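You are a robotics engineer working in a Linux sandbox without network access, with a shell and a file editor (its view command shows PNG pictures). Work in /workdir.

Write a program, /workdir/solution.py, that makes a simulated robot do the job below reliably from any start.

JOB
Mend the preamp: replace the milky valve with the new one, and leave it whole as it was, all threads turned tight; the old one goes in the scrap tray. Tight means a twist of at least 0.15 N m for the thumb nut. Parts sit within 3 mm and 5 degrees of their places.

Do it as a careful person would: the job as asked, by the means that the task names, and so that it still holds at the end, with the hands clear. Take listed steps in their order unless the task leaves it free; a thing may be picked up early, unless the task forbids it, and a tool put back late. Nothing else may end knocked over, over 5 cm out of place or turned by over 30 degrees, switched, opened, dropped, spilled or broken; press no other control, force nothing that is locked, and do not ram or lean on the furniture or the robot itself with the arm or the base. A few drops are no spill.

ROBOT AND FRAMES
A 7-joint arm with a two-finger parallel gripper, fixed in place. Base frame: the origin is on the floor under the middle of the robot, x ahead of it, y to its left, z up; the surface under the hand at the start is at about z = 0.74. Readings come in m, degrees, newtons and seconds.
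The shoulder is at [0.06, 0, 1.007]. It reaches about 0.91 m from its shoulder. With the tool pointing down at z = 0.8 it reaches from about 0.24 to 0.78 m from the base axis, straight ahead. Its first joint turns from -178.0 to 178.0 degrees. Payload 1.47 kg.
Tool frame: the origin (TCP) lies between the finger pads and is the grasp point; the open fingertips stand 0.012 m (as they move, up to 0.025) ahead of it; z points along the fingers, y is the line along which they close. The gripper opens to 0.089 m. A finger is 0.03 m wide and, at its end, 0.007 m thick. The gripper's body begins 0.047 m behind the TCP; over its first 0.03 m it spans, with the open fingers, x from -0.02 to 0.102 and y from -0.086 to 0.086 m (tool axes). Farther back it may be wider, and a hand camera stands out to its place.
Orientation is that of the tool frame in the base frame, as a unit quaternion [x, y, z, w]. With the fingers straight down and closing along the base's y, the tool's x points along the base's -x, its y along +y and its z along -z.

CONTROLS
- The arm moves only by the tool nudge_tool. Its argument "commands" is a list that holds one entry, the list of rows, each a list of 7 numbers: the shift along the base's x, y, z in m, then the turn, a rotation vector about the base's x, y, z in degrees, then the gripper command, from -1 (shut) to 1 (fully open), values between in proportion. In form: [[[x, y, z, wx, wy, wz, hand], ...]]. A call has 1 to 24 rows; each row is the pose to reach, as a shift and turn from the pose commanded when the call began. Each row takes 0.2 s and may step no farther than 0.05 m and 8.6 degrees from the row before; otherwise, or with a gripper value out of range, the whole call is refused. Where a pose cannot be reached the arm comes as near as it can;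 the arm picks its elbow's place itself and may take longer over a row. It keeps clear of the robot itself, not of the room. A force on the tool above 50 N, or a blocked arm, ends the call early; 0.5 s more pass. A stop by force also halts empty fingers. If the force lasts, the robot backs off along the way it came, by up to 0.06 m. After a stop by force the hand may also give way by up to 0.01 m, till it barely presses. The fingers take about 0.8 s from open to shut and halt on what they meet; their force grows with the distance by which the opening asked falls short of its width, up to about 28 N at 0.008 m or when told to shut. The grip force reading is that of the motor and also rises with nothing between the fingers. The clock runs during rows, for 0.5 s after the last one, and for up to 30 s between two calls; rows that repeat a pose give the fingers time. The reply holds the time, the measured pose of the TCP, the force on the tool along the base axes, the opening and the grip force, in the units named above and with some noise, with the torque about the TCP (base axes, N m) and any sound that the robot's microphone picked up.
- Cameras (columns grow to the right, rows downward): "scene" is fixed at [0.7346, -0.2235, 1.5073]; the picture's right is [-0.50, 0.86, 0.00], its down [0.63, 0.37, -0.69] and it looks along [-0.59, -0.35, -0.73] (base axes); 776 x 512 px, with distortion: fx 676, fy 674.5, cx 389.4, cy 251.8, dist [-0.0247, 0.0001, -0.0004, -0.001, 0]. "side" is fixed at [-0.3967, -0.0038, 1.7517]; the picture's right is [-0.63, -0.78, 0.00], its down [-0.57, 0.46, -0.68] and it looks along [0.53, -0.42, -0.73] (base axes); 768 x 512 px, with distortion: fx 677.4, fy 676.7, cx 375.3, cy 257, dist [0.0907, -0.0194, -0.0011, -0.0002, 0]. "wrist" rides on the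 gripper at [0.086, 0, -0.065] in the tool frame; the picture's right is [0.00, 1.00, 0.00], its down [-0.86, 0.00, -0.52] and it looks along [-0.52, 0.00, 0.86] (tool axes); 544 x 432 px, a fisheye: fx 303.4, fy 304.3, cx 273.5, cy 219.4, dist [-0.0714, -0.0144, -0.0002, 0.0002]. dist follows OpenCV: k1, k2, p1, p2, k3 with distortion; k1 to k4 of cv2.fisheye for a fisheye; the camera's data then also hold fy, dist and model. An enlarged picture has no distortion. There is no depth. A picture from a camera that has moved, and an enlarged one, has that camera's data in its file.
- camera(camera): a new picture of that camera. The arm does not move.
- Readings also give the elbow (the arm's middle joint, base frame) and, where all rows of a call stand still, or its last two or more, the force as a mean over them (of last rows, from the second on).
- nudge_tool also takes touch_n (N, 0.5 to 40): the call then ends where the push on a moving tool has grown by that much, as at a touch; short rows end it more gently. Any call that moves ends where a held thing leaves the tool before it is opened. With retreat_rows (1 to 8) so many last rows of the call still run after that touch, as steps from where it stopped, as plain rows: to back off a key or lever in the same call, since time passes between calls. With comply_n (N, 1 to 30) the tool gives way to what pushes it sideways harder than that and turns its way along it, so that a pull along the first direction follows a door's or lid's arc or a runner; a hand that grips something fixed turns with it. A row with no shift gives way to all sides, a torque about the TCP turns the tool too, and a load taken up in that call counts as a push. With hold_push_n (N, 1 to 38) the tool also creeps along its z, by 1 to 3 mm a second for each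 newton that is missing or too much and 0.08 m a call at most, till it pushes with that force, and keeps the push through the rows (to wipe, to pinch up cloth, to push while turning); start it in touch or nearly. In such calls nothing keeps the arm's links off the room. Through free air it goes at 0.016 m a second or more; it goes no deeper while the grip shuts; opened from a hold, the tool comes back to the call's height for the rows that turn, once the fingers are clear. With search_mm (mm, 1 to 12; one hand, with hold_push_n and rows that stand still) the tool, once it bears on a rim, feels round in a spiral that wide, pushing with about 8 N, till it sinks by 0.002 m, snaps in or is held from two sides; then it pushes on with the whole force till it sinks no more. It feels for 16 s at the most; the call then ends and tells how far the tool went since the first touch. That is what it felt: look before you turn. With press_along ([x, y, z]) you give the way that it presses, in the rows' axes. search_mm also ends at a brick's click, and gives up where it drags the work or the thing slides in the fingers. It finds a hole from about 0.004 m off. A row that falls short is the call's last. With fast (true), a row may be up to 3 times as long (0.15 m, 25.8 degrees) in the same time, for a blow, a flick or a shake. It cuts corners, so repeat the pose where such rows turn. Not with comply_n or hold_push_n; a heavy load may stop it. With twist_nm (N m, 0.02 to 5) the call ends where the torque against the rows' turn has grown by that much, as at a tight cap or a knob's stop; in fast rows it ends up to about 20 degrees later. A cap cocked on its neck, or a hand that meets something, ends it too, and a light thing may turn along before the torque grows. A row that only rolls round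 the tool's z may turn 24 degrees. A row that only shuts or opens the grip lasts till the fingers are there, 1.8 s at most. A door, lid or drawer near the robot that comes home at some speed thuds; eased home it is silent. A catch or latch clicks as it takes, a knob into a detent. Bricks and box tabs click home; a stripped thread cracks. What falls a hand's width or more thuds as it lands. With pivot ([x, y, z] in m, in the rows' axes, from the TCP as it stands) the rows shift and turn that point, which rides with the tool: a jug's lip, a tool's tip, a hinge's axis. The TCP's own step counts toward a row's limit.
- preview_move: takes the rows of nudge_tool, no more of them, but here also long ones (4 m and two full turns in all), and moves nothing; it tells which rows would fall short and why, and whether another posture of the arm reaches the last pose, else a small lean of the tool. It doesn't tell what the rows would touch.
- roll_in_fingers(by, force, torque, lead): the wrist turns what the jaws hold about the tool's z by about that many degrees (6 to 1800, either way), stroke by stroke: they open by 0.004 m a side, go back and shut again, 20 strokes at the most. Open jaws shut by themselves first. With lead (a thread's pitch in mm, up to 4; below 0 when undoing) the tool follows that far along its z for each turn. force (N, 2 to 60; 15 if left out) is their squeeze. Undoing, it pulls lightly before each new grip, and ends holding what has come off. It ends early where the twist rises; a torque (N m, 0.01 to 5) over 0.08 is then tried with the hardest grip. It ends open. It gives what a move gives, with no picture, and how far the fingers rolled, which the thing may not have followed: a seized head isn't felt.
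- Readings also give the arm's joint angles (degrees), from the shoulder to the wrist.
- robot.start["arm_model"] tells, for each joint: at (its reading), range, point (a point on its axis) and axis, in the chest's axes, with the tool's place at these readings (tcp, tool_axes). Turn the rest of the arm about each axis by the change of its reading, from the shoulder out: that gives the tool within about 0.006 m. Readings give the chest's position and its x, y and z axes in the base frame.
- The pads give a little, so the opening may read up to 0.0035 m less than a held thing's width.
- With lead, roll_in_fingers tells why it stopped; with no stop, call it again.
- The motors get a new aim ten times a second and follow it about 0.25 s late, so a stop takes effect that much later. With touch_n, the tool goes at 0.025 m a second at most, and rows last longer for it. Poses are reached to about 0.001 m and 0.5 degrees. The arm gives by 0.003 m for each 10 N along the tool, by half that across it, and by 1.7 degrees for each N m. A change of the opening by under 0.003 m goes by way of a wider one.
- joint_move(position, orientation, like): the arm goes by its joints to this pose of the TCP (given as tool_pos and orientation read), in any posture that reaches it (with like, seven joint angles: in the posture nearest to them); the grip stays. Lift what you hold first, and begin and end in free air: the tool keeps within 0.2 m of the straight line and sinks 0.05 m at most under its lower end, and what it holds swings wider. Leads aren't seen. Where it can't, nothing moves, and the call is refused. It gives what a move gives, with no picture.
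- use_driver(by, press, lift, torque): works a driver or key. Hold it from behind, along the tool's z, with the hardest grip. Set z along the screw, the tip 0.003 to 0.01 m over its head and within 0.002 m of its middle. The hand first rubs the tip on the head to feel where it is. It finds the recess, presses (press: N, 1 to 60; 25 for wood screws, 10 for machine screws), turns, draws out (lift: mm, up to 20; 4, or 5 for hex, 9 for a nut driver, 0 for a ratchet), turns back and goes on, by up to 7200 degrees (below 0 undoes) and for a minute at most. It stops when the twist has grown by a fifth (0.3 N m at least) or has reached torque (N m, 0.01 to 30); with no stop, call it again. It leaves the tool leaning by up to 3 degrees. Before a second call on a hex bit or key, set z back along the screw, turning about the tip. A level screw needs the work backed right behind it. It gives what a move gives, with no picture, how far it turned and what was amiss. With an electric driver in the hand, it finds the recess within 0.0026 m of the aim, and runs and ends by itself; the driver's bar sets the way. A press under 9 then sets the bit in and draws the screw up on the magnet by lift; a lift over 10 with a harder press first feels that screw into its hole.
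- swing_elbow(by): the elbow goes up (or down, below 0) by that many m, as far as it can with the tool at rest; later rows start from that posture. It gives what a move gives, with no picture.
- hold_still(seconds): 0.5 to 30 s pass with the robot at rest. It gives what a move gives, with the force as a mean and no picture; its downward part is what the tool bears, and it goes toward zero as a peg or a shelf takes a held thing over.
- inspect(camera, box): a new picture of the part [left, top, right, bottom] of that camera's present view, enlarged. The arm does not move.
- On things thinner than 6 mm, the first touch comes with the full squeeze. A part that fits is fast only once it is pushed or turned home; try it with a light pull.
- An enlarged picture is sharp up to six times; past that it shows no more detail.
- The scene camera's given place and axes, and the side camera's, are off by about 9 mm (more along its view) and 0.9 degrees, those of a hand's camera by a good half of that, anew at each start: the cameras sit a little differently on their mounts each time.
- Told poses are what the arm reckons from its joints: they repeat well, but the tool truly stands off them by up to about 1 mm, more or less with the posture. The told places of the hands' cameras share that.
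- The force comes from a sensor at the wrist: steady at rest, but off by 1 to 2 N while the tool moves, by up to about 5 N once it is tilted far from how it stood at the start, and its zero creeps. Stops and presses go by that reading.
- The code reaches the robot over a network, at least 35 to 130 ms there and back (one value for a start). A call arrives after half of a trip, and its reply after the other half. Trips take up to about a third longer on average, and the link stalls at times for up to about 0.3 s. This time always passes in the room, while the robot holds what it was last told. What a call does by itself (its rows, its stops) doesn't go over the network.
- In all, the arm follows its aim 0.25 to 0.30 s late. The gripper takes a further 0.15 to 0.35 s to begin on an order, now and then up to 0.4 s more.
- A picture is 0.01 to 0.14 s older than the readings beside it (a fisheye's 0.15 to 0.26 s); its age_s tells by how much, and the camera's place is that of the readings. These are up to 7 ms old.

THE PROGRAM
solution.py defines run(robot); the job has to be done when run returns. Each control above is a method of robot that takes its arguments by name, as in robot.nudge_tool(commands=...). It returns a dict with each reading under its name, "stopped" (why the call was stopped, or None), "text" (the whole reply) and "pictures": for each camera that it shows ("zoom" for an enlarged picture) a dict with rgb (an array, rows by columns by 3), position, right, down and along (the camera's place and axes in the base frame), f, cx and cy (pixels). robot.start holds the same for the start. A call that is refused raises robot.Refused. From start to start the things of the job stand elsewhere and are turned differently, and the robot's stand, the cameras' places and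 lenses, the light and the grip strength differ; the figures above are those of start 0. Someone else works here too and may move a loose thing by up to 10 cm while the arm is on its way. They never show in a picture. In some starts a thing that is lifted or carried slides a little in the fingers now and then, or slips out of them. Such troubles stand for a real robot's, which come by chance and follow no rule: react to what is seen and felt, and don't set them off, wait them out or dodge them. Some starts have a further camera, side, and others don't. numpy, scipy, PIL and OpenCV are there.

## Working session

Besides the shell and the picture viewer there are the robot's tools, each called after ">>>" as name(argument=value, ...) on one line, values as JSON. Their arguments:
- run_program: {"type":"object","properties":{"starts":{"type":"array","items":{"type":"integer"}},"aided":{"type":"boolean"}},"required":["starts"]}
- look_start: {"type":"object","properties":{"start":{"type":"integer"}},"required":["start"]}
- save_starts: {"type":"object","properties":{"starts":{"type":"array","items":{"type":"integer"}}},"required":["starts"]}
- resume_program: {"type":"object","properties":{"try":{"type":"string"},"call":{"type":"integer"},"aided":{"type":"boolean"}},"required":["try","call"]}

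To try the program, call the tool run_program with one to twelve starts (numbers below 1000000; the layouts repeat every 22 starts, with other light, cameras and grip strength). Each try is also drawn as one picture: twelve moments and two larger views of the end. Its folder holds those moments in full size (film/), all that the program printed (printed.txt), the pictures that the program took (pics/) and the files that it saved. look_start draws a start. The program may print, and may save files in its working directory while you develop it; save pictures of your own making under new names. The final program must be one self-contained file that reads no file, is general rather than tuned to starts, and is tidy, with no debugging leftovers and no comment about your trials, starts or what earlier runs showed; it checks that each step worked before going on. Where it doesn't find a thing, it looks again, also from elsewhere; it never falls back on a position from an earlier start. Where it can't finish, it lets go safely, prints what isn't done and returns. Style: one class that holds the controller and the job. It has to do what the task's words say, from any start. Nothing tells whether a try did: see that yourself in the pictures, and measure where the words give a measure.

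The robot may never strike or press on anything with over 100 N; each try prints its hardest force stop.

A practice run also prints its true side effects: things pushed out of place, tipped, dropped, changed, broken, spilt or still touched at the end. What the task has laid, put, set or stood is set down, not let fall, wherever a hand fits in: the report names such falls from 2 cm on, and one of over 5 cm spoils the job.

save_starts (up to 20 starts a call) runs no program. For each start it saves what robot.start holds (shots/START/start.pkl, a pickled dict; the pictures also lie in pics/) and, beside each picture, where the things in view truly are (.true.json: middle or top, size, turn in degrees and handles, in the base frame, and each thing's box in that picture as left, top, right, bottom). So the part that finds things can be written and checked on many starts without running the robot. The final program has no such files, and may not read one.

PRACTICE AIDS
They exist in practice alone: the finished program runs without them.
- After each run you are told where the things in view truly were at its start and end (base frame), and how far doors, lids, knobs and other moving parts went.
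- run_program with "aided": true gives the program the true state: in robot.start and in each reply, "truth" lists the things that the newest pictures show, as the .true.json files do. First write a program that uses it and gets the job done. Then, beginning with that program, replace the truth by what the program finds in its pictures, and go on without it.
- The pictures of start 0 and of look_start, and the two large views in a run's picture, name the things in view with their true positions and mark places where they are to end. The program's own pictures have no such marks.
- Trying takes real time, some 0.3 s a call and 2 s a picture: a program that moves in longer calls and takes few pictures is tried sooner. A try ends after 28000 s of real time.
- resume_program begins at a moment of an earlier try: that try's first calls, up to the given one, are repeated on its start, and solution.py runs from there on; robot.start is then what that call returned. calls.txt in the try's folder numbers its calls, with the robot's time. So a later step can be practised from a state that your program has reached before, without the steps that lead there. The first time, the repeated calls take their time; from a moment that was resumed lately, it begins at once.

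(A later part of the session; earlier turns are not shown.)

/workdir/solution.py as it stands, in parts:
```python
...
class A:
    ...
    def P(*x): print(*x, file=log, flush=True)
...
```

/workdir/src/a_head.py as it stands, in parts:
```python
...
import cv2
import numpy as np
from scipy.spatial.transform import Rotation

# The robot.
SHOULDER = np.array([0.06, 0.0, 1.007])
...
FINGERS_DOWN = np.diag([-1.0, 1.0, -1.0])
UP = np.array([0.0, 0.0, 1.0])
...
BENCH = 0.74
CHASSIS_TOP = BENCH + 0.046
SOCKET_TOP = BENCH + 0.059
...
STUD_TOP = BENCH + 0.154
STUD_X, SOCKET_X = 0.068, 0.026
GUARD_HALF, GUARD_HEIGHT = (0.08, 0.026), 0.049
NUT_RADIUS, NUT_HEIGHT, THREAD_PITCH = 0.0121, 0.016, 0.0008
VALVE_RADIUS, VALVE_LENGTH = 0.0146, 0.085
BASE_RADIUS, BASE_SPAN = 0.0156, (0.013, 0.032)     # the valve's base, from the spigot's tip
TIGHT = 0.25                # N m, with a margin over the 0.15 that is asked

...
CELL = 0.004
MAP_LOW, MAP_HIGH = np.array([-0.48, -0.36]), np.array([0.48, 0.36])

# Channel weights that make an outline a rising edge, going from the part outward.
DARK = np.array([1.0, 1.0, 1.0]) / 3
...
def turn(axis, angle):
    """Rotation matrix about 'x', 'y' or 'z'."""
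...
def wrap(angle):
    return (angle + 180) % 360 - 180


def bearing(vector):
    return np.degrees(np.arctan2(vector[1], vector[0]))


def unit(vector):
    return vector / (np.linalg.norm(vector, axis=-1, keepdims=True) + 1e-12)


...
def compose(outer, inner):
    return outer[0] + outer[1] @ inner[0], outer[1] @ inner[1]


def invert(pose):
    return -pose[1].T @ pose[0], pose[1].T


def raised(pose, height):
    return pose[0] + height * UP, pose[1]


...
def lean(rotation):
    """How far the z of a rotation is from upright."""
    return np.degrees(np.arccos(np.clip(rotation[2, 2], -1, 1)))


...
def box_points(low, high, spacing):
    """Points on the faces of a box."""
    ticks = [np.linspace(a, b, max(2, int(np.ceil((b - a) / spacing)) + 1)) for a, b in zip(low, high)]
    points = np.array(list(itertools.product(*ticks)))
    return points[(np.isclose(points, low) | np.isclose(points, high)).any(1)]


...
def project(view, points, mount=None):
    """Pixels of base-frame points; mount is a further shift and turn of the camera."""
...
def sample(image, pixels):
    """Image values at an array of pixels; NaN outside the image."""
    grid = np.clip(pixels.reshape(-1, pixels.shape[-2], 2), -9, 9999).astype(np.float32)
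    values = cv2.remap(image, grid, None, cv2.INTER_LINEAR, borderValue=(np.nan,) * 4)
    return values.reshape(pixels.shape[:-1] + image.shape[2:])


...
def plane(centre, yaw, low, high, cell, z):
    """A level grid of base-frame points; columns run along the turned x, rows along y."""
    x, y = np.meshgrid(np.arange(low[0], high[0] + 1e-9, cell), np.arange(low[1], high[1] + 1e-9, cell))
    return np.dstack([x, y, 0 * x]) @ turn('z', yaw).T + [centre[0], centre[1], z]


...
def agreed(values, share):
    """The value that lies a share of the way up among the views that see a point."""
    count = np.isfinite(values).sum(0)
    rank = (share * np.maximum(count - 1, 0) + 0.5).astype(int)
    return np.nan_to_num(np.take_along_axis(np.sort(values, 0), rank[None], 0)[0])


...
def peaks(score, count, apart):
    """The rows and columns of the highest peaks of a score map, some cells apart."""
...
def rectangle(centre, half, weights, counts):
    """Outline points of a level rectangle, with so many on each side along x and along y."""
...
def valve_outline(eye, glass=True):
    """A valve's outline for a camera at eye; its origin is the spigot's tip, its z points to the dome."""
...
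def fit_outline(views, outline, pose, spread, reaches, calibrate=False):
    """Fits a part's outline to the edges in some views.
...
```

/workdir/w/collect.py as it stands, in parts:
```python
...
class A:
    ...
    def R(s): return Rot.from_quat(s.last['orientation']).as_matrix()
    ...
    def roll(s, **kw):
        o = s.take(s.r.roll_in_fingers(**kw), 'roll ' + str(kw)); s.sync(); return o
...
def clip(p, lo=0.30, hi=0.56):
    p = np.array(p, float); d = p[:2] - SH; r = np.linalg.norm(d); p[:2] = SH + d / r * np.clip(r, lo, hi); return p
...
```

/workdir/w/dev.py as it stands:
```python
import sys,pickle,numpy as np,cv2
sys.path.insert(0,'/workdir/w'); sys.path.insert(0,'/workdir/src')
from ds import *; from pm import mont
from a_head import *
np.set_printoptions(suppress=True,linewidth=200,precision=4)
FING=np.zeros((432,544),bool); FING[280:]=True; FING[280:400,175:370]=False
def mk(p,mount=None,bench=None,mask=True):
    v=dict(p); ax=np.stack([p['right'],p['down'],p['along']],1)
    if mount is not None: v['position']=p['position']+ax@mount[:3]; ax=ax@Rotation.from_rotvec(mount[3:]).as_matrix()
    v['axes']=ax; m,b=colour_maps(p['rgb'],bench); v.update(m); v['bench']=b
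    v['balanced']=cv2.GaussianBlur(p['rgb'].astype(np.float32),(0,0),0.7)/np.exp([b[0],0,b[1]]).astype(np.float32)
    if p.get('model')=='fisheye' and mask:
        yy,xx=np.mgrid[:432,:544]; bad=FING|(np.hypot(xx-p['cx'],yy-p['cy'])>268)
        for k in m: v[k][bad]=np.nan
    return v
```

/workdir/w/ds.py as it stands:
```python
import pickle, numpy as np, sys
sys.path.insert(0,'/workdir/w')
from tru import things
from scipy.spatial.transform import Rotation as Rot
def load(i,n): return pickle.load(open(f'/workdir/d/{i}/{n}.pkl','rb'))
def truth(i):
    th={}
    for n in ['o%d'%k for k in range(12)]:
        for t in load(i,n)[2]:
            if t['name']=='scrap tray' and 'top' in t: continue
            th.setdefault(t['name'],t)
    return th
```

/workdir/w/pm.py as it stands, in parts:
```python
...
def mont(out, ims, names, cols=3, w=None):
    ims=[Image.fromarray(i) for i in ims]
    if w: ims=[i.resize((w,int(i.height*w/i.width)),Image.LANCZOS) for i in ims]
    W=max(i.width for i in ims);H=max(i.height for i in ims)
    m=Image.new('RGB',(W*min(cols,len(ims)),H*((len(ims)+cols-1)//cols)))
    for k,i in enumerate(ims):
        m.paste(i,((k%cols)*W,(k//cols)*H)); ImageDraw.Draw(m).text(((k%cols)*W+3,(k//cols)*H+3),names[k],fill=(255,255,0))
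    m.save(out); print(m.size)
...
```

```bash
cd /workdir && grep -h -A12 -m1 'lost\|leaves\|left the' d/*/printed.txt | cut -c1-300 | head -30; grep -c lost d/*/printed.txt | grep -v ':0'; for i in $(grep -l lost d/*/printed.txt); do echo $i; grep 'grip\|lost\|let go' $i | grep 'in tool' | cut -c1-200; done
```

```text
    lost 117.0 in tool [ 0.0299 -0.023   0.1741] 59.0 92 open 0.0 None thud
real 173.79158210754395 117.0
--
    lost 102.2 in tool [0.0248 0.0009 0.1734] 37.0 92 open 0.0 None thud
real 165.35456943511963 102.2
--
    lost 85.9 in tool [-0.016   0.0341  0.1734] 129.0 92 open 0.0 None thud
real 152.88232588768005 85.9
--
    carry 90.3 in tool [ 0.052  -0.083   0.1481] -59.0 0 open 0.0 stopped in row 3: the held thing left the tool; the commanded pose is now the measured one thud
clock: 90.3
tool_pos: [0.1489, -0.3821, 0.9297]
orientation: [0.924, 0.383, 0.001, -0.002]
ft_force: [0.0, -0.1, 0.0]
moment: [0.02, 0.0, 0.0]
opening: 0.0
grip_force: 22.7
joint angles: [-114.7, -14.9, 36.0, 135.8, 10.4, 57.0, -130.3]
elbow: [0.102, 0.0181, 1.301]
joints allow a turn about the tool's z of: [350.0, -50.0]
chest position: [0.0, 0.0001, 1.007]
chest axes: [[1.0, 0.0, 0.0], [0.0, 1.0, 0.0], [0.0, 0.0, 1.0]]
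d/15/printed.txt:1
d/3/printed.txt:1
d/4/printed.txt:1
d/5/printed.txt:1
d/15/printed.txt
    grip 79.8 in tool [-0.0004 -0.0011  0.0261] 104.0 0 open 0.0283 None None
    let go 88.7 in tool [-0.0002 -0.0001  0.0272] 104.0 0 open 0.0499 None None
    grip 95.3 in tool [0.0002 0.0001 0.0257] 105.0 0 open 0.0283 None None
    let go 105.7 in tool [ 0.0001 -0.0004  0.0292] 105.0 0 open 0.0499 None None
    grip 113.8 in tool [ 0.0001 -0.0008  0.0258] 105.0 0 open 0.0283 None None
    lost 117.0 in tool [ 0.0299 -0.023   0.1741] 59.0 92 open 0.0 None thud
d/3/printed.txt
    grip 82.8 in tool [-0.0012 -0.0006  0.0262] 124.0 0 open 0.0284 None None
    let go 91.7 in tool [-0.0013 -0.0001  0.0268] 124.0 0 open 0.0499 None None
    grip 98.9 in tool [0.0001 0.0005 0.0256] 123.0 1 open 0.0284 None None
    lost 102.2 in tool [0.0248 0.0009 0.1734] 37.0 92 open 0.0 None thud
d/4/printed.txt
    grip 81.3 in tool [-0.0001  0.0002  0.0269] 48.0 0 open 0.0287 None None
    lost 85.9 in tool [-0.016   0.0341  0.1734] 129.0 92 open 0.0 None thud
d/5/printed.txt
    grip 85.5 in tool [-0.0008  0.0006  0.0258] -61.0 0 open 0.0285 None None
    lost 90.3 in tool [ 0.052  -0.083   0.1481] -59.0 0 open 0.0 stopped in row 3: the held thing left the tool; the commanded pose is now the measured one thud
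```

```bash
cd /workdir && cat > w/t9.py <<'E'
from dev import *
import time,warnings; warnings.simplefilter('ignore')
cal=pickle.load(open('w/cal.pkl','rb'))
LEVELS=BENCH+0.006+0.008*np.arange(35)
def volumes(V,pre):
    out={k:[] for k in ('free','count','dark','white','brass','red')}
    er=[cv2.erode(np.nan_to_num(v['wood']),np.ones((3,3))) for v in V]
    for z in LEVELS:
        pts=plane(pre[0],bearing(pre[1][:,0]),MAP_LOW,MAP_HIGH,CELL,z)
        px=[project(v,pts) for v in V]
        out['free'].append((np.stack([sample(e,p) for e,p in zip(er,px)])>0.7).any(0))
        for m in ('dark','white','brass','red'):
            val=np.stack([sample(v[m],p) for v,p in zip(V,px)])
            out[m].append(agreed(val,0.25))
        out['count'].append(np.isfinite(val).sum(0))
    return {k:np.array(v) for k,v in out.items()}
if __name__=='__main__':
  for i in range(22):
    g=truth(i)['valve guard']; pre=(np.array([*g['centre'][:2],0]),turn('z',g['yaw']))
    V=[mk(load(i,f'o{k}')[0],cal[i][6:]) for k in (0,1,2,5,6,7,8,9)]
    t=time.time(); vol=volumes(V,pre); 
    pickle.dump(({k:(v.astype(np.float16) if v.dtype==np.float32 else v.astype(np.uint8)) for k,v in vol.items()},pre),open(f'/tmp/vol{i}.pkl','wb'))
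  print(time.time()-t)
E
python w/t9.py
cat > w/t10.py <<'E'
from t9 import *
ims=[];nm=[]
for i in (1,10,11):
    vol,pre=pickle.load(open(f'/tmp/vol{i}.pkl','rb'))
    for k in (1,6,9,14):
        im=np.dstack([vol['dark'][k],(1-vol['free'][k])*0.35+0.65*vol['white'][k],np.maximum(vol['brass'][k],vol['red'][k])]).astype(float)
        ims.append(np.ascontiguousarray((im[::-1]*255).astype(np.uint8))); nm.append(f'{i} z={LEVELS[k]:.3f}')
mont('w/m.png',ims,nm,4,480)
E
python w/t10.py
```

```text
1.144038438796997
(1920, 1080)
```

View /workdir/w/m.png

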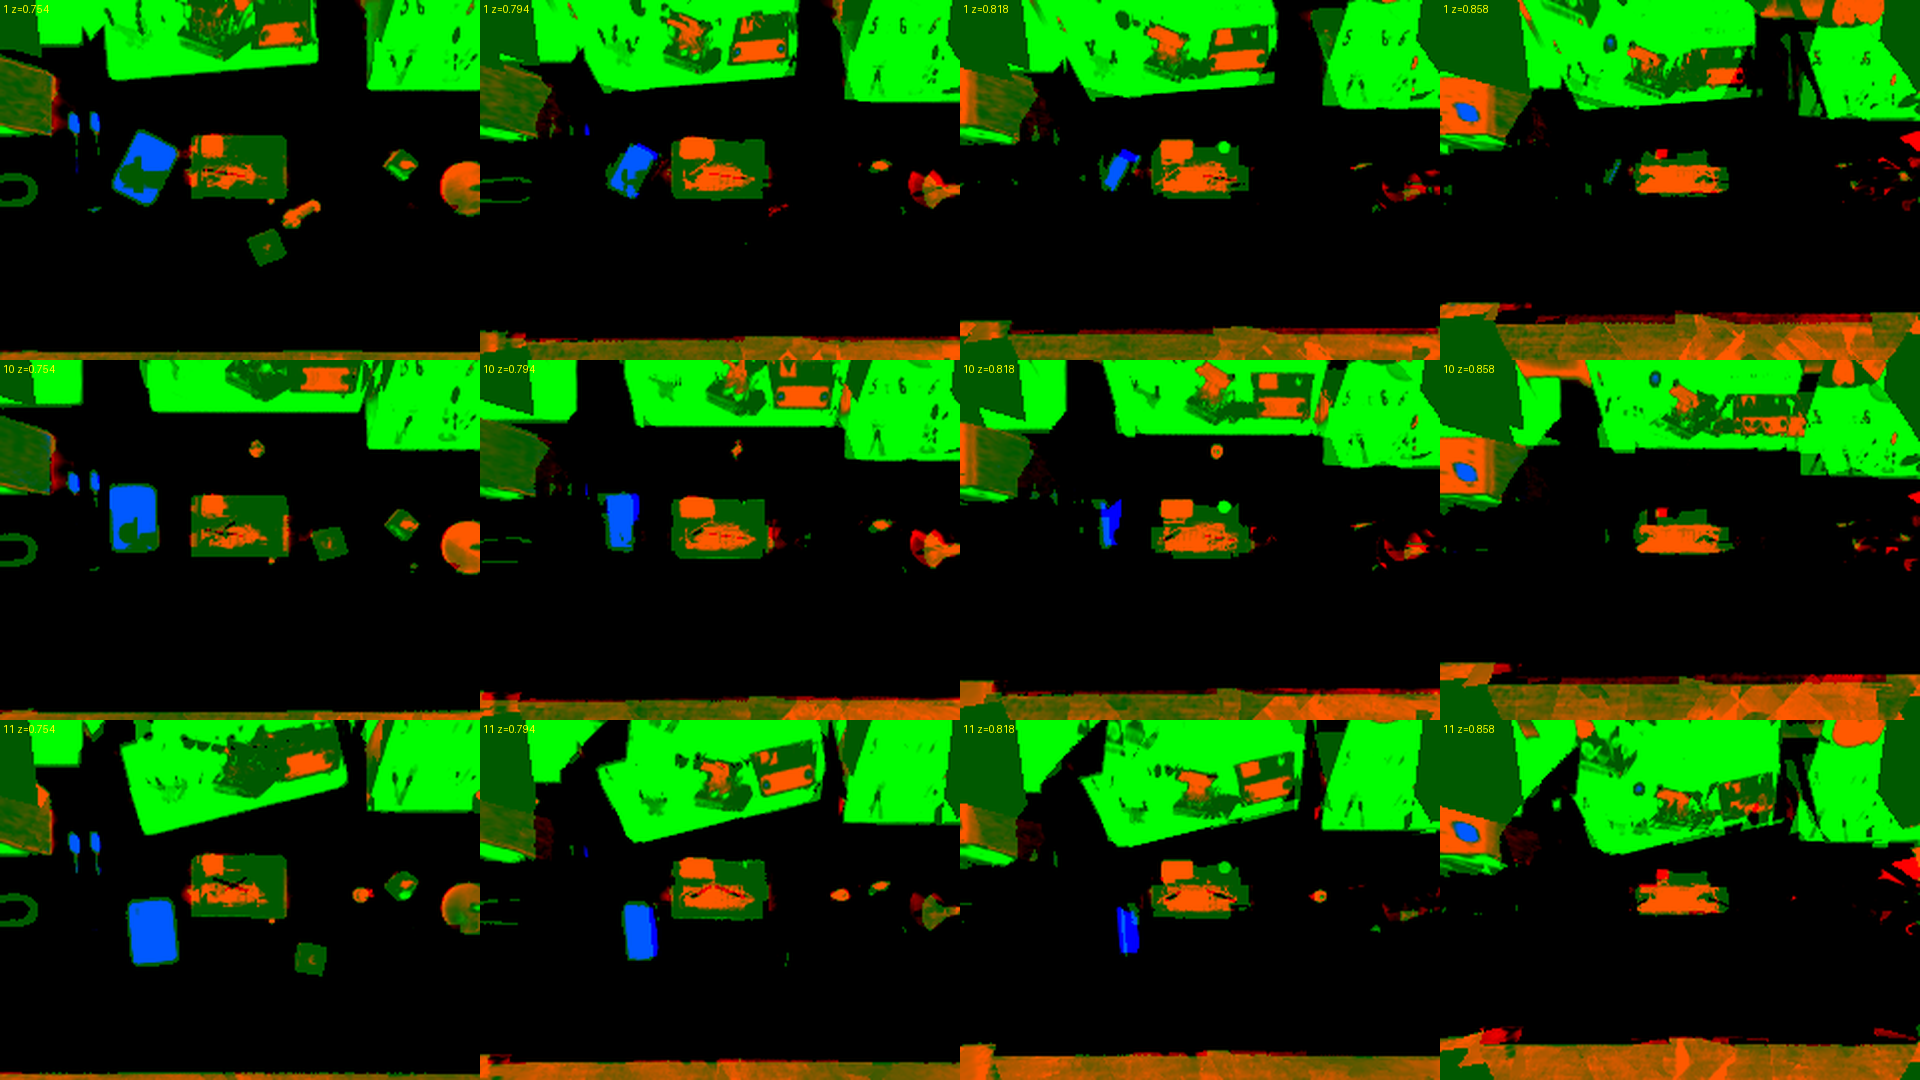

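```bash
cd /workdir && python - <<'E'
s=open('src/a_head.py').read()
s=s.replace("""import numpy as np
from scipy.spatial.transform import Rotation
""","""import numpy as np
from scipy import ndimage
from scipy.spatial.transform import Rotation
""")
s=s.replace("""MAP_LOW, MAP_HIGH = np.array([-0.48, -0.36]), np.array([0.48, 0.36])
""","""MAP_LOW, MAP_HIGH = np.array([-0.48, -0.36]), np.array([0.48, 0.36])
LEVELS = BENCH + 0.006 + 0.008 * np.arange(36)
""")
open('src/a_head.py','w').write(s)
E
cat > src/a2_map.py <<'E'


def cylinder_points(radius, low, high, spacing, centre=(0, 0)):
    """Points on an upright cylinder and its two ends."""
    points = box_points((-radius, -radius, low), (radius, radius, high), spacing)
    points[:, :2] *= (np.abs(points[:, :2]).max(1) / (np.hypot(*points[:, :2].T) + 1e-9))[:, None]
    return points + [*centre, 0]


def part_points(kind, spacing):
    """Points on a part, in its own frame."""
    if kind == 'nut':
        return cylinder_points(NUT_RADIUS, -NUT_HEIGHT, 0, spacing)
    if kind == 'guard':
        return box_points((*np.negative(GUARD_HALF), -GUARD_HEIGHT), (*GUARD_HALF, 0), spacing)
    if kind == 'tray':
        points = box_points((*np.negative(TRAY_HALF), 0), (*TRAY_HALF, TRAY_HEIGHT), spacing)
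        return points[(np.abs(points[:, :2]) > np.subtract(TRAY_HALF, 0.004)).any(1)]
    if kind == 'preamp':
        return np.vstack([box_points((-0.094, -0.035, BENCH), (0.094, 0.083, CHASSIS_TOP), spacing),
                          box_points((0.054, -0.053, BENCH), (0.074, -0.035, BENCH + 0.034), spacing),
                          box_points((-0.074, 0.043, CHASSIS_TOP), (-0.016, 0.075, BENCH + 0.092), spacing),
                          cylinder_points(0.0125, CHASSIS_TOP, BENCH + 0.086, spacing, (0.05, 0.0625)),
                          *[cylinder_points(radius, CHASSIS_TOP, top, spacing, (side * x, 0)) for side in (-1, 1)
                            for radius, top, x in ((0.004, STUD_TOP, STUD_X), (0.018, SOCKET_TOP, SOCKET_X))]])
    return np.vstack([cylinder_points(0.01, 0, BASE_SPAN[0], spacing),
                      cylinder_points(BASE_RADIUS, BASE_SPAN[0], VALVE_LENGTH - 0.008, spacing),
                      cylinder_points(0.009, VALVE_LENGTH - 0.008, VALVE_LENGTH, spacing)])


def moved(pose, points):
    return np.asarray(points) @ pose[1].T + pose[0]


def scan(views, frame):
    """What the views agree on at each cell and level of the map that lies in a frame."""
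    layers = []
    for z in LEVELS:
        points = plane(frame[0], bearing(frame[1][:, 0]), MAP_LOW, MAP_HIGH, CELL, z)
        pixels = [project(view, points) for view in views]
        values = {material: np.stack([sample(view[material], place) for view, place in zip(views, pixels)])
                  for material in ('wood', 'dark', 'white', 'brass', 'red')}
        layer = {material: agreed(value, 0.25) for material, value in values.items()}
        layer['views'] = np.isfinite(values['wood']).sum(0)
        layer['solid'] = (values['wood'] > 0.7).sum(0) <= layer['views'] // 6
        layers.append(layer)
    return {key: np.array([layer[key] for layer in layers]) for key in layers[0]}


def relief(volume):
    """The height of whatever stands on each cell; minus one in front of the bench's edge."""
    solid = volume['solid']
    standing = np.cumprod(ndimage.binary_dilation(solid, np.ones((1, 3, 3)), mask=np.roll(solid, 1, 0)), 0)
    hanging = solid & (volume['dark'] > 0.7) & (volume['views'] >= 3)
    filled = (standing > 0) | ndimage.binary_opening(hanging, np.ones((2, 2, 2)))
    heights = np.where(filled, LEVELS[:, None, None] + 0.004, BENCH).max(0)
    beyond = (np.cumsum(~solid[0], 0) == 0) & (~solid[0]).any(0)
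    heights[ndimage.binary_dilation(beyond, iterations=10) & (np.cumsum(heights == BENCH, 0) == 0) | beyond] = -1
    return heights


def template(kind):
    """How a part shows in a scan: groups of (material, points inside it), and points just outside."""
    def ring(radius, *heights):
        return np.array([turn('z', angle) @ [radius, 0, z] for z in heights for angle in range(0, 360, 60)])

    if kind == 'nut':
        return [('brass', ring(0.007, -0.004, -0.01))], np.vstack([ring(0.022, -0.008), ring(0.005, 0.024)])
    if kind in ('guard', 'tray'):
        material, half, z = ('dark', GUARD_HALF, -0.004) if kind == 'guard' else ('red', TRAY_HALF, 0.014)
        inner, outer = (rectangle(z * UP, np.add(half, gap), DARK, (6, 4))[:, :3] for gap in (-0.007, 0.009))
        return [(material, inner)], outer
    glass = 'dark' if kind == 'new valve' else 'white'
    groups = [('dark', ring(0.007, 0.022)), (glass, ring(0.003, 0.056)), (glass, ring(0.005, 0.074))]
    return groups, np.vstack([ring(0.026, 0.022, 0.05, 0.074), ring(0.004, -0.012, 0.102)])


def resting_poses(kind):
    """The ways in which a part can rest on a level surface at height zero."""
    turns = [turn('z', yaw) for yaw in range(0, 360, 10)]
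    if kind == 'nut':
        return [(NUT_HEIGHT * UP, np.eye(3))]
    if kind in ('guard', 'tray'):
        return [((kind == 'guard') * GUARD_HEIGHT * UP, rotation) for rotation in turns[:18]]
    return [(0 * UP, np.eye(3))] + [(BASE_RADIUS * UP, rotation @ turn('y', LYING)) for rotation in turns]


def candidates(volume, kind, support, count):
    """The best matches of a part that rests at some height: (score, pose in the map's frame)."""
    groups, outside = template(kind)

    def mean(material, points):
        points = points[points[:, 2] > support]
        levels = np.abs(points[:, 2:] - LEVELS).argmin(1)
        shifts = -np.round(points[:, 1::-1] / CELL).astype(int)
        return sum(np.roll(volume[material][level], shift, (0, 1)) for level, shift in zip(levels, shifts)) / len(points)

    poses = [raised(pose, support) for pose in resting_poses(kind)]
    scores = np.array([np.prod([mean(material, moved(pose, points)) for material, points in groups], 0) ** (1 / len(groups))
                       * (1 - mean(groups[-1][0], moved(pose, outside))) ** 3 for pose in poses])
    found = []
    for row, column in peaks(scores.max(0), count, 0.02 / CELL):
        position, rotation = poses[scores[:, row, column].argmax()]
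        found.append((scores[:, row, column].max(), (position + [*(MAP_LOW + CELL * np.array([column, row])), 0], rotation)))
    return found
E
python - <<'E'
s=open('/workdir/src/a_head.py').read()
s=s.replace("TIGHT = 0.25 ","""LYING = 91.5                # the lean of a valve that lies on its side
TRAY_HALF, TRAY_HEIGHT = (0.0425, 0.0625), 0.028
TIGHT = 0.25 """)
open('/workdir/src/a_head.py','w').write(s)
s=open('/workdir/w/dev.py').read()
s=s.replace("from a_head import *","exec(open('/workdir/src/a_head.py').read()+open('/workdir/src/a2_map.py').read())")
open('/workdir/w/dev.py','w').write(s)
E
cat > w/t10.py <<'E'
from dev import *
import time,warnings; warnings.simplefilter('ignore')
cal=pickle.load(open('w/cal.pkl','rb'))
ims=[];nm=[]
for i in range(22):
    T=truth(i); g=T['valve guard']; pre=(np.array([*g['centre'][:2],0]),turn('z',g['yaw']))
    V=[mk(load(i,f'o{k}')[0],cal[i][6:]) for k in (0,1,2,5,6,7,8,9)]
    t=time.time(); vol=scan(V,pre); H=relief(vol); t1=time.time()-t
    o=f'{i:2d} '
    for kind,key in (('new valve','new valve'),('tray','scrap tray'),('old valve',None),('nut',None),('guard',None)):
        c=candidates(vol,kind,BENCH,3)
        o+=f'| {kind[:3]} '+' '.join(f'{s:.2f}' for s,_ in c[:3 if key else 1])
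        p=compose(pre,c[0][1])
        if key:
            cen=moved(p,[0,0,.0425]) if 'valve' in kind else p[0]
            o+=f" e{np.linalg.norm((cen-T[key]['centre'])[:2])*1e3:3.0f} "+(f"l{lean(p[1]):.0f} " if 'valve' in kind else f"y{wrap(2*(bearing(p[1][:,0])-T[key]['yaw']))/2:.0f} ")
        else: o+=f" {c[0][1][0][:2].round(2)}"
    print(o,round(t1,1),round(time.time()-t,1))
    if i in (1,10,11,17,4,18):
        im=cv2.applyColorMap(np.clip((H-BENCH)/0.29*255,0,255).astype(np.uint8),cv2.COLORMAP_TURBO)[:,:,::-1].copy(); im[H<0]=128
        ims.append(np.ascontiguousarray(im[::-1])); nm.append(str(i))
mont('w/m.png',ims,nm,3,640)
E
python w/t10.py
```

```text
 0 | new 0.95 0.62 0.62 e  5 l0 | tra 0.83 0.55 0.54 e  4 y-3 | old 0.68 [ 0.32 -0.34]| nut 0.93 [-0.34  0.12]| gua 0.51 [-0.02  0.02] 1.3 1.4
 1 | new 0.76 0.74 0.65 e  6 l92 | tra 0.88 0.47 0.45 e  7 y-3 | old 0.65 [0.07 0.31]| nut 0.91 [-0.34  0.11]| gua 0.51 [0.   0.01] 1.2 1.3
 2 | new 0.92 0.57 0.56 e  4 l0 | tra 0.80 0.60 0.58 e  1 y-0 | old 0.64 [0.03 0.31]| nut 0.90 [-0.33  0.12]| gua 0.47 [-0.03  0.  ] 1.2 1.3
 3 | new 0.91 0.60 0.54 e  1 l0 | tra 0.90 0.60 0.58 e  5 y2 | old 0.64 [ 0.2  -0.35]| nut 0.94 [-0.34  0.11]| gua 0.47 [-0.02  0.02] 1.2 1.3
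 4 | new 0.91 0.54 0.53 e  4 l0 | tra 1.00 0.44 0.44 e  5 y-3 | old 0.67 [ 0.1  -0.33]| nut 0.88 [-0.34  0.12]| gua 0.49 [-0.03  0.  ] 1.2 1.3
 5 | new 0.96 0.66 0.62 e  1 l0 | tra 0.90 0.51 0.44 e  2 y2 | old 0.72 [ 0.3  -0.34]| nut 0.90 [-0.33  0.12]| gua 0.46 [-0.02  0.  ] 1.2 1.3
 6 | new 0.68 0.63 0.61 e 12 l92 | tra 0.89 0.53 0.45 e  5 y2 | old 0.63 [0.09 0.31]| nut 0.94 [-0.34  0.12]| gua 0.44 [0.01 0.01] 1.2 1.3
 7 | new 0.76 0.65 0.63 e  5 l0 | tra 0.64 0.60 0.59 e  5 y-1 | old 0.60 [0.09 0.21]| nut 0.93 [-0.34  0.12]| gua 0.46 [-0.01  0.03] 1.2 1.3
 8 | new 0.84 0.56 0.56 e  3 l0 | tra 0.81 0.46 0.44 e  9 y4 | old 0.70 [-0.06 -0.35]| nut 0.91 [-0.34  0.12]| gua 0.47 [0.   0.04] 1.2 1.3
 9 | new 0.82 0.76 0.63 e  3 l0 | tra 1.00 0.44 0.43 e  5 y4 | old 0.80 [0.26 0.27]| nut 0.89 [-0.33  0.12]| gua 0.44 [0.07 0.25] 1.2 1.3
10 | new 0.77 0.57 0.56 e  1 l0 | tra 0.77 0.55 0.55 e  8 y-2 | old 0.63 [ 0.3  -0.33]| nut 0.90 [-0.34  0.12]| gua 0.56 [0.04 0.  ] 1.2 1.3
11 | new 0.82 0.61 0.57 e  8 l0 | tra 1.00 0.46 0.41 e  6 y5 | old 0.66 [ 0.29 -0.34]| nut 0.89 [-0.34  0.12]| gua 0.56 [-0.03  0.01] 1.2 1.3
12 | new 0.87 0.66 0.64 e  4 l0 | tra 0.64 0.60 0.55 e  5 y-5 | old 0.62 [0.1  0.29]| nut 0.86 [-0.33  0.12]| gua 0.50 [0.01 0.01] 1.2 1.3
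13 | new 0.91 0.67 0.62 e  6 l0 | tra 0.80 0.59 0.58 e  4 y0 | old 0.60 [0.14 0.24]| nut 0.86 [-0.34  0.12]| gua 0.47 [-0.03  0.  ] 1.1 1.3
14 | new 0.85 0.74 0.62 e  2 l0 | tra 0.99 0.46 0.44 e  9 y-1 | old 0.78 [ 0.29 -0.34]| nut 0.93 [-0.34  0.12]| gua 0.57 [-0.04  0.  ] 1.2 1.3
15 | new 0.85 0.66 0.65 e  7 l0 | tra 0.93 0.52 0.39 e  8 y1 | old 0.61 [0.09 0.28]| nut 0.88 [-0.34  0.12]| gua 0.50 [-0.02  0.02] 1.2 1.3
16 | new 0.80 0.73 0.66 e  5 l0 | tra 0.95 0.54 0.43 e  4 y3 | old 0.64 [ 0.23 -0.34]| nut 0.93 [-0.34  0.12]| gua 0.53 [-0.02  0.02] 1.1 1.3
17 | new 0.86 0.74 0.65 e  2 l0 | tra 0.90 0.50 0.43 e  6 y-1 | old 0.69 [-0.45  0.17]| nut 0.91 [-0.34  0.12]| gua 0.51 [-0.    0.04] 1.1 1.2
18 | new 0.84 0.56 0.56 e  1 l0 | tra 1.00 0.41 0.40 e  1 y1 | old 0.74 [ 0.3  -0.36]| nut 0.87 [-0.34  0.12]| gua 0.58 [-0.03  0.  ] 1.1 1.3
19 | new 0.78 0.72 0.66 e  8 l0 | tra 0.94 0.57 0.55 e  6 y3 | old 0.64 [0.09 0.22]| nut 0.91 [-0.34  0.12]| gua 0.51 [-0.04  0.  ] 1.1 1.2
20 | new 0.86 0.64 0.63 e  4 l0 | tra 0.92 0.47 0.43 e  6 y-8 | old 0.76 [ 0.2  -0.34]| nut 0.87 [-0.33  0.12]| gua 0.51 [-0.02  0.02] 1.1 1.3
21 | new 0.89 0.56 0.55 e  2 l0 | tra 0.95 0.47 0.43 e  2 y-3 | old 0.65 [ 0.17 -0.34]| nut 0.86 [-0.33  0.12]| gua 0.51 [-0.03  0.  ] 1.1 1.3
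(1920, 960)
```

View /workdir/w/m.png

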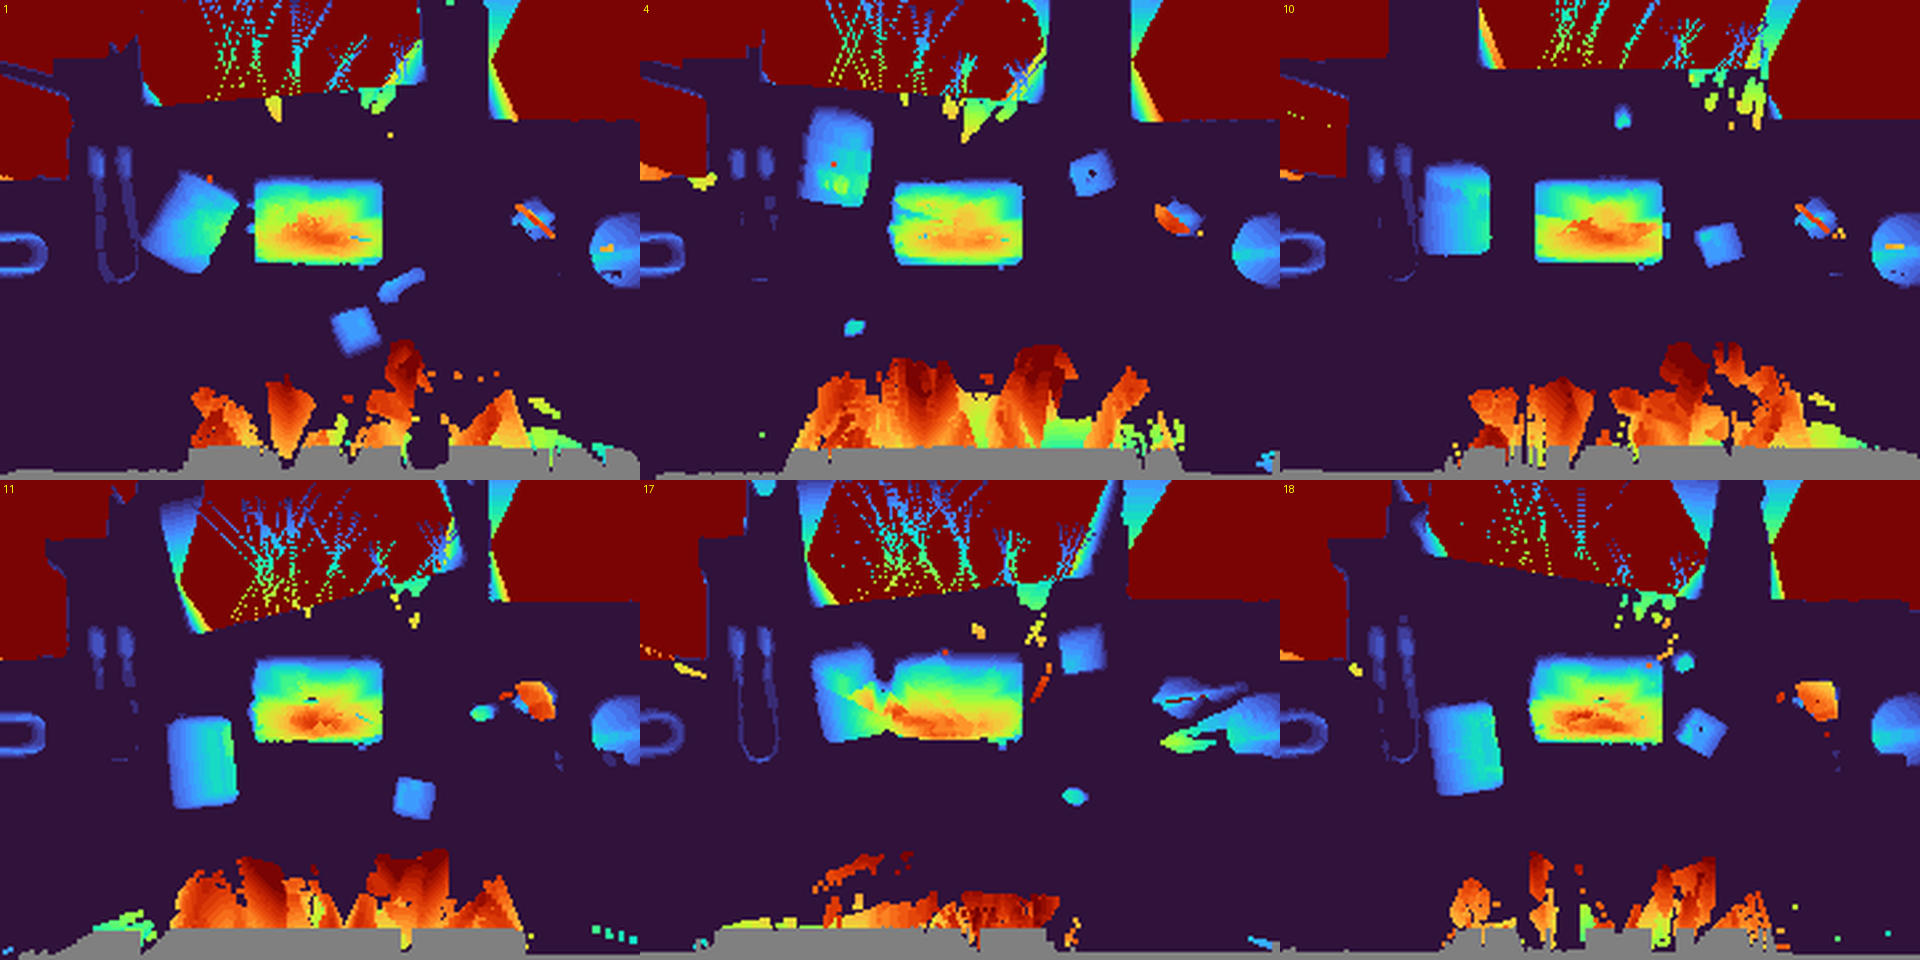

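```bash
cd /workdir && python - <<'E'
s=open('src/a2_map.py').read()
a=s.index('def relief'); b=s.index('def template')
s=s[:a]+'''def relief(volume, known):
    """The height of what stands on each cell, leaving out the known cells and what lies before the bench.

    A thing counts as far up as it is unbroken; over a small foot, a dark head counts too.
    """
    solid = volume['solid'] & ~known
    solid &= (np.cumsum(~volume['solid'][0], 0) > 0) | volume['solid'][0].all(0)
    standing = np.cumprod(ndimage.binary_dilation(solid, np.ones((1, 3, 3)), mask=np.roll(solid, 1, 0)), 0) > 0
    feet = ndimage.label(standing[1])[0]
    areas = np.bincount(feet.ravel())[feet] * CELL ** 2
    near_foot = ndimage.distance_transform_edt((areas < 0.001) | (areas > 0.006)) * CELL < 0.04
    heads = ndimage.binary_opening(solid & near_foot & (volume['dark'] > 0.6) & (volume['views'] >= 2), np.ones((2, 2, 1)))
    return np.where(standing | heads, LEVELS[:, None, None] + 0.004, BENCH).max(0)


'''+s[b:]
s=s.replace("""    scores = np.array([np.prod([mean(material, moved(pose, points)) for material, points in groups], 0) ** (1 / len(groups))
                       * (1 - mean(groups[-1][0], moved(pose, outside))) ** 3 for pose in poses])
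""","""    scores = np.array([np.prod([mean(material, moved(pose, points)) for material, points in groups], 0)
                       ** (1 / len(groups)) * (1 - mean(groups[-1][0], moved(pose, outside))) ** 2
                       * (1 - 0.7 * mean('solid', moved(pose, outside))) for pose in poses])
""")
s=s.replace("layer['solid'] = (values['wood'] > 0.7).sum(0) <= layer['views'] // 6","layer['solid'] = (values['wood'] > 0.7).sum(0) <= layer['views'] // 6\n        layer['wood'] = agreed(values['wood'], 0.5)")
s=s.replace("return sum(np.roll(volume[material][level], shift, (0, 1)) for level, shift in zip(levels, shifts)) / len(points)","return np.mean([np.roll(volume[material][level], shift, (0, 1)) for level, shift in zip(levels, shifts)], 0)")
open('src/a2_map.py','w').write(s)
s=open('w/t10.py').read()
s=s.replace("H=relief(vol)","P=plane((0,0),0,MAP_LOW,MAP_HIGH,CELL,0); known=(abs(P[...,0])<.11)&(abs(P[...,1]-.02)<.075); H=relief(vol,known)").replace("im[H<0]=128","im[(H==BENCH)&(vol['wood'][0]<0.6)]=128").replace("for i in range(22)","for i in (1,4,6,7,9,10,11,12,17,18)")
open('w/t10.py','w').write(s)
E
python w/t10.py
cat > w/t11.py <<'E'
from dev import *
import time,warnings,os; warnings.simplefilter('ignore')
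cal=pickle.load(open('w/cal.pkl','rb'))
def stripe(views,pose):
    angles=np.arange(0,360,1.0); out=np.stack([np.cos(np.radians(angles)),np.sin(np.radians(angles)),0*angles],1)
    pts=moved(pose,out[None]*(BASE_RADIUS+0.0003)+np.linspace(0.017,0.028,6)[:,None,None]*UP)
    res=[]
    for v in views:
        l=np.median(sample(v['light'],project(v,pts)),0)
        eye=moved(invert(pose),v['position']); sight=unit((eye-out*BASE_RADIUS)*[1,1,0]); facing=(sight*out).sum(1)
        ridge=ndimage.uniform_filter1d(l,5,mode='wrap')-np.maximum(np.roll(l,14),np.roll(l,-14))
        res.append(np.where(facing>0.4,ridge,np.nan))
    return np.array(res)
rng=np.random.default_rng(0)
for i in range(22):
    T=truth(i); t=T['new valve']; V=[mk(load(i,f'v{k}')[0],cal[i][6:]) for k in range(3)]
    o=f'{i:2d} '
    if t['tilt']<5:
        true=np.array([*t['centre'][:2],BENCH]); 
        p,q,_=fit_outline(V,valve_outline,(true+[*rng.normal(0,.004,2),0],np.eye(3)),[.006,.006,1e-6,1e-4,1e-4,1e-4],[.01,.005,.002,.0012])
        r=stripe(V,p); m=np.nan_to_num(np.nanmax(r,0)); a=m.argmax(); m2=m.copy(); m2[np.abs(wrap(np.arange(360)-a))<20]=0
        o+=f"{((p[0]-true)*1e3)[:2].round(1)} q{q:.2f} stripe {wrap(a-t['yaw']+90):5.0f} {m.max():.2f} {m2.max():.2f} cover {np.isfinite(r).any(0).mean():.2f}"
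        if os.path.exists(f'd/{i}/w0.pkl'):
            W=[mk(load(i,'w0')[0],cal[i][6:])]
            p,q,_=fit_outline(W,valve_outline,p,[.003,.003,1e-6,1e-4,1e-4,1e-4],[.004,.002,.001])
            r=stripe(W,p); m=np.nan_to_num(np.nanmax(r,0)); a=m.argmax()
            o+=f" | w0 {((p[0]-true)*1e3)[:2].round(1)} q{q:.2f} stripe {wrap(a-t['yaw']+90):5.0f} {m.max():.2f}"
            for n in ('h0','h0b'):
              if os.path.exists(f'd/{i}/{n}.pkl'):
                pic,rd,tr=load(i,n); W=[mk(pic,cal[i][6:],mask=False)]; tool=(np.array(rd['tool_pos']),Rotation.from_quat(rd['orientation']).as_matrix())
                tv=[x for x in tr if x['name']=='new valve'][0]
                p0=compose(tool,(np.array([0,0,.069]),FINGERS_DOWN)); 
                p,q,_=fit_outline(W,lambda e:valve_outline(e,False),p0,[.002,.0005,.003,.5,4,1e-4],[.004,.002,.001])
                r=stripe(W,p); m=np.nan_to_num(np.nanmax(r,0)); a=m.argmax()+bearing(p[1][:,0])
                o+=f" | {(tool[1].T@(moved(p,[0,0,.0425])-tv['centre'])*1e3).round(1)} l{lean(p[1]):.1f} q{q:.2f} s{wrap(a-tv['yaw']+90):4.0f} {m.max():.2f}"
    else:
        pre=(np.array([*T['valve guard']['centre'][:2],0]),turn('z',T['valve guard']['yaw']))
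        vol=scan([mk(load(i,f'o{k}')[0],cal[i][6:]) for k in (0,1,2,5,6,7,8,9)],pre); p0=compose(pre,candidates(vol,'new valve',BENCH,1)[0][1])
        for flip in (0,180):
            c=moved(p0,[0,0,.047]); R=turn('z',flip)@p0[1]; pp=(c-R@[0,0,.047],R)
            p,q,_=fit_outline(V,valve_outline,pp,[.001,.006,.008,10,.5,1e-4],[.012,.006,.003,.0015])
            o+=f"| {((moved(p,[0,0,.0425])-t['centre'])*1e3).round(1)} q{q:.2f} axis {bearing(p[1][:,2]):.0f} {lean(p[1]):.1f} {t['yaw']}"
    print(o)
E
python w/t11.py
```

```text
 1 | new 0.77 0.75 0.69 e  6 l92 | tra 0.82 0.40 0.37 e  3 y-3 | old 0.42 [0.3  0.07]| nut 0.92 [-0.34  0.11]| gua 0.37 [ 0.46 -0.04] 1.2 1.5
 4 | new 0.91 0.52 0.46 e  4 l0 | tra 0.96 0.42 0.40 e  1 y-3 | old 0.56 [ 0.1  -0.33]| nut 0.88 [-0.34  0.12]| gua 0.32 [ 0.13 -0.34] 1.2 1.4
 6 | new 0.64 0.55 0.53 e 15 l92 | tra 0.77 0.43 0.38 e  5 y2 | old 0.47 [0.12 0.3 ]| nut 0.94 [-0.34  0.12]| gua 0.36 [ 0.45 -0.04] 1.2 1.4
 7 | new 0.79 0.51 0.48 e  5 l0 | tra 0.53 0.48 0.44 e  5 y-1 | old 0.43 [0.08 0.22]| nut 0.94 [-0.34  0.12]| gua 0.40 [ 0.46 -0.04] 1.2 1.4
 9 | new 0.83 0.52 0.47 e  3 l0 | tra 0.90 0.41 0.39 e  5 y4 | old 0.49 [0.24 0.28]| nut 0.89 [-0.33  0.12]| gua 0.33 [-0.08  0.02] 1.2 1.4
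10 | new 0.78 0.53 0.47 e  5 l0 | tra 0.71 0.44 0.44 e  2 y-2 | old 0.37 [0.16 0.34]| nut 0.91 [-0.34  0.12]| gua 0.40 [ 0.46 -0.04] 1.2 1.4
11 | new 0.82 0.44 0.42 e  8 l0 | tra 0.96 0.40 0.39 e  2 y5 | old 0.50 [ 0.29 -0.34]| nut 0.89 [-0.34  0.12]| gua 0.33 [-0.04  0.01] 1.2 1.4
12 | new 0.87 0.54 0.51 e  4 l0 | tra 0.58 0.54 0.49 e  5 y-5 | old 0.45 [ 0.23 -0.35]| nut 0.86 [-0.33  0.12]| gua 0.33 [-0.02  0.02] 1.2 1.4
17 | new 0.87 0.70 0.56 e  5 l0 | tra 0.84 0.42 0.34 e  5 y-1 | old 0.50 [-0.23 -0.33]| nut 0.91 [-0.34  0.12]| gua 0.38 [0.39 0.  ] 1.2 1.4
18 | new 0.84 0.53 0.49 e  1 l0 | tra 0.96 0.40 0.39 e  1 y1 | old 0.51 [ 0.3  -0.35]| nut 0.87 [-0.34  0.12]| gua 0.36 [-0.02  0.01] 1.2 1.4
(1920, 960)
 0 [-0.7  0.4] q0.84 stripe     2 0.34 0.03 cover 0.87 | w0 [-1.2  0.2] q0.90 stripe    -1 1.02 | [-0.5 -0.6 -0.3] l1.0 q0.94 s   1 1.41 | [-0.3 -0.6 -2.1] l1.0 q0.94 s   1 1.45
 1 | [ 0.1  0.3 -0.6] q0.85 axis -103 91.7 158.0| [-1.4 -7.7 -1.2] q0.39 axis 79 91.7 158.0
 2 [-1.  -0.5] q0.82 stripe     1 0.42 0.03 cover 0.87 | w0 [-0.5 -1. ] q0.94 stripe    -4 0.51 | [ 0.  -0.6 -2.1] l0.8 q0.92 s  -1 0.62 | [ 0.4 -0.  -2.3] l0.6 q0.92 s  -1 0.53
 3 [-0.2  0.5] q0.85 stripe     2 0.24 0.05 cover 0.87 | w0 [-0.3 -0. ] q0.86 stripe   -34 0.00 | [0.  0.2 0.4] l1.0 q0.94 s -91 0.00 | [-0.  -0.8  0.4] l0.9 q0.97 s -91 0.00
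 4 [ 0.3 -0.8] q0.77 stripe     3 0.17 0.04 cover 0.87 | w0 [ 0.8 -1.1] q0.97 stripe    42 0.00 | [-1.6 -0.  -0.9] l1.5 q1.00 s-179 0.00
 5 [-1.   0.6] q0.84 stripe     3 0.35 0.02 cover 0.87 | w0 [-1.  -0.1] q0.93 stripe  -105 0.00 | [ 0.9 -1.  -1.1] l0.2 q1.00 s  16 0.00
 6 | [-7.2  3.8 -0.6] q0.39 axis -14 91.4 -104.0| [-0.3  1.9 -0.9] q0.73 axis 167 91.5 -104.0
 7 [-0.7  0.2] q0.70 stripe     1 0.25 0.06 cover 0.87 | w0 [-0.7 -0.3] q0.81 stripe  -177 0.12 | [-0.1 -0.7  0.7] l0.1 q0.83 s-132 0.02 | [-0.  -0.3 -0.4] l0.3 q1.00 s-139 0.01
 8 [-0.2 -1.1] q0.80 stripe     3 0.32 0.00 cover 0.87 | w0 [ 0.1 -1. ] q0.93 stripe   101 0.00 | [-1.5  0.5 -0.5] l1.8 q1.00 s-162 0.01 | [-0.6 -0.3 -0.9] l1.6 q1.00 s-168 0.01
 9 [0.3 0. ] q0.75 stripe    -5 0.13 0.00 cover 0.94 | w0 [0.4 0.2] q0.84 stripe  -175 0.05 | [-1.3  0.2  1.7] l0.7 q0.92 s-125 0.00 | [-1.7 -0.2  0.7] l1.0 q1.00 s  59 0.00
10 [1.2 0.2] q0.87 stripe     1 0.82 0.01 cover 0.52
11 [0.6 0.3] q0.84 stripe     2 0.33 0.00 cover 0.93 | w0 [ 0.  -0.1] q0.81 stripe  -156 0.00 | [ 0.8 -0.4 -0.4] l0.8 q1.00 s-154 0.02 | [-0.4 -0.7 -0.8] l1.2 q1.00 s  37 0.00
12 [-0.8 -0.1] q0.69 stripe     2 0.36 0.04 cover 0.87 | w0 [-0.6 -0.4] q0.91 stripe   170 0.00 | [-1.1  0.1 -0.2] l1.8 q1.00 s -64 0.00 | [-0.3  0.1 -1.8] l1.1 q1.00 s -64 0.00
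13 [0.2 0.2] q0.62 stripe     1 0.55 0.03 cover 0.87 | w0 [-0.3  0.4] q0.83 stripe   -74 0.00 | [ 0.4  0.  -0.8] l0.7 q1.00 s-153 0.04 | [ 0.4 -0.4 -1.4] l0.7 q1.00 s  47 0.00
14 [ 1.3 -1.3] q0.74 stripe   -56 0.01 0.01 cover 0.89 | w0 [ 0.4 -1.4] q0.86 stripe   125 0.00 | [ 0.1  1.7 -1.5] l0.7 q1.00 s   5 0.00 | [ 0.2  1.3 -2.1] l0.9 q1.00 s-180 0.02
15 [0.9 0.9] q0.87 stripe     1 0.55 0.00 cover 0.88 | w0 [0.9 0.8] q0.96 stripe   -14 0.00 | [ 1.6  1.6 -1.5] l0.2 q1.00 s -89 0.00 | [ 1.4  0.9 -2.1] l0.4 q1.00 s -89 0.00
16 [0.5 0. ] q0.79 stripe     4 0.10 0.03 cover 0.88 | w0 [ 0.4 -0.7] q0.95 stripe     0 0.71 | [-0.3  0.1 -0.5] l0.8 q0.96 s  -1 1.21 | [ 0.3  0.1 -2.3] l1.3 q0.97 s  -1 1.19
17 [ 0.8 -0.6] q0.88 stripe     0 0.52 0.04 cover 0.93 | w0 [ 0.5 -0.7] q0.82 stripe    29 0.02 | [-0.9 -0.3 -0.1] l0.8 q0.97 s -99 0.00 | [ 0.   0.2 -1.2] l0.8 q1.00 s -91 0.00
18 [ 0.5 -0.1] q0.68 stripe   -62 0.04 0.04 cover 0.55
19 [0.4 1.2] q0.79 stripe     0 0.66 0.02 cover 0.87 | w0 [0.2 0.2] q0.85 stripe    45 0.00 | [-1.1 -0.1  1.3] l1.3 q1.00 s   9 0.00 | [-0.3  0.2  0.2] l0.4 q1.00 s   9 0.00
20 [-0.9 -0.9] q0.77 stripe    -2 0.42 0.02 cover 0.87 | w0 [-0.9 -1.4] q0.84 stripe  -124 0.06 | [-2.4 -0.3  1. ] l1.5 q0.81 s 113 0.00 | [-1.4  0.  -0.8] l0.7 q0.99 s 113 0.00
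21 [ 0.1 -0.2] q0.91 stripe   126 0.05 0.00 cover 0.88 | w0 [-0.3 -0. ] q1.00 stripe   -77 0.01 | [-0.8 -0.1 -1.1] l1.6 q1.00 s -83 0.05 | [-0.8  0.1 -0.8] l1.3 q1.00 s 110 0.00
```

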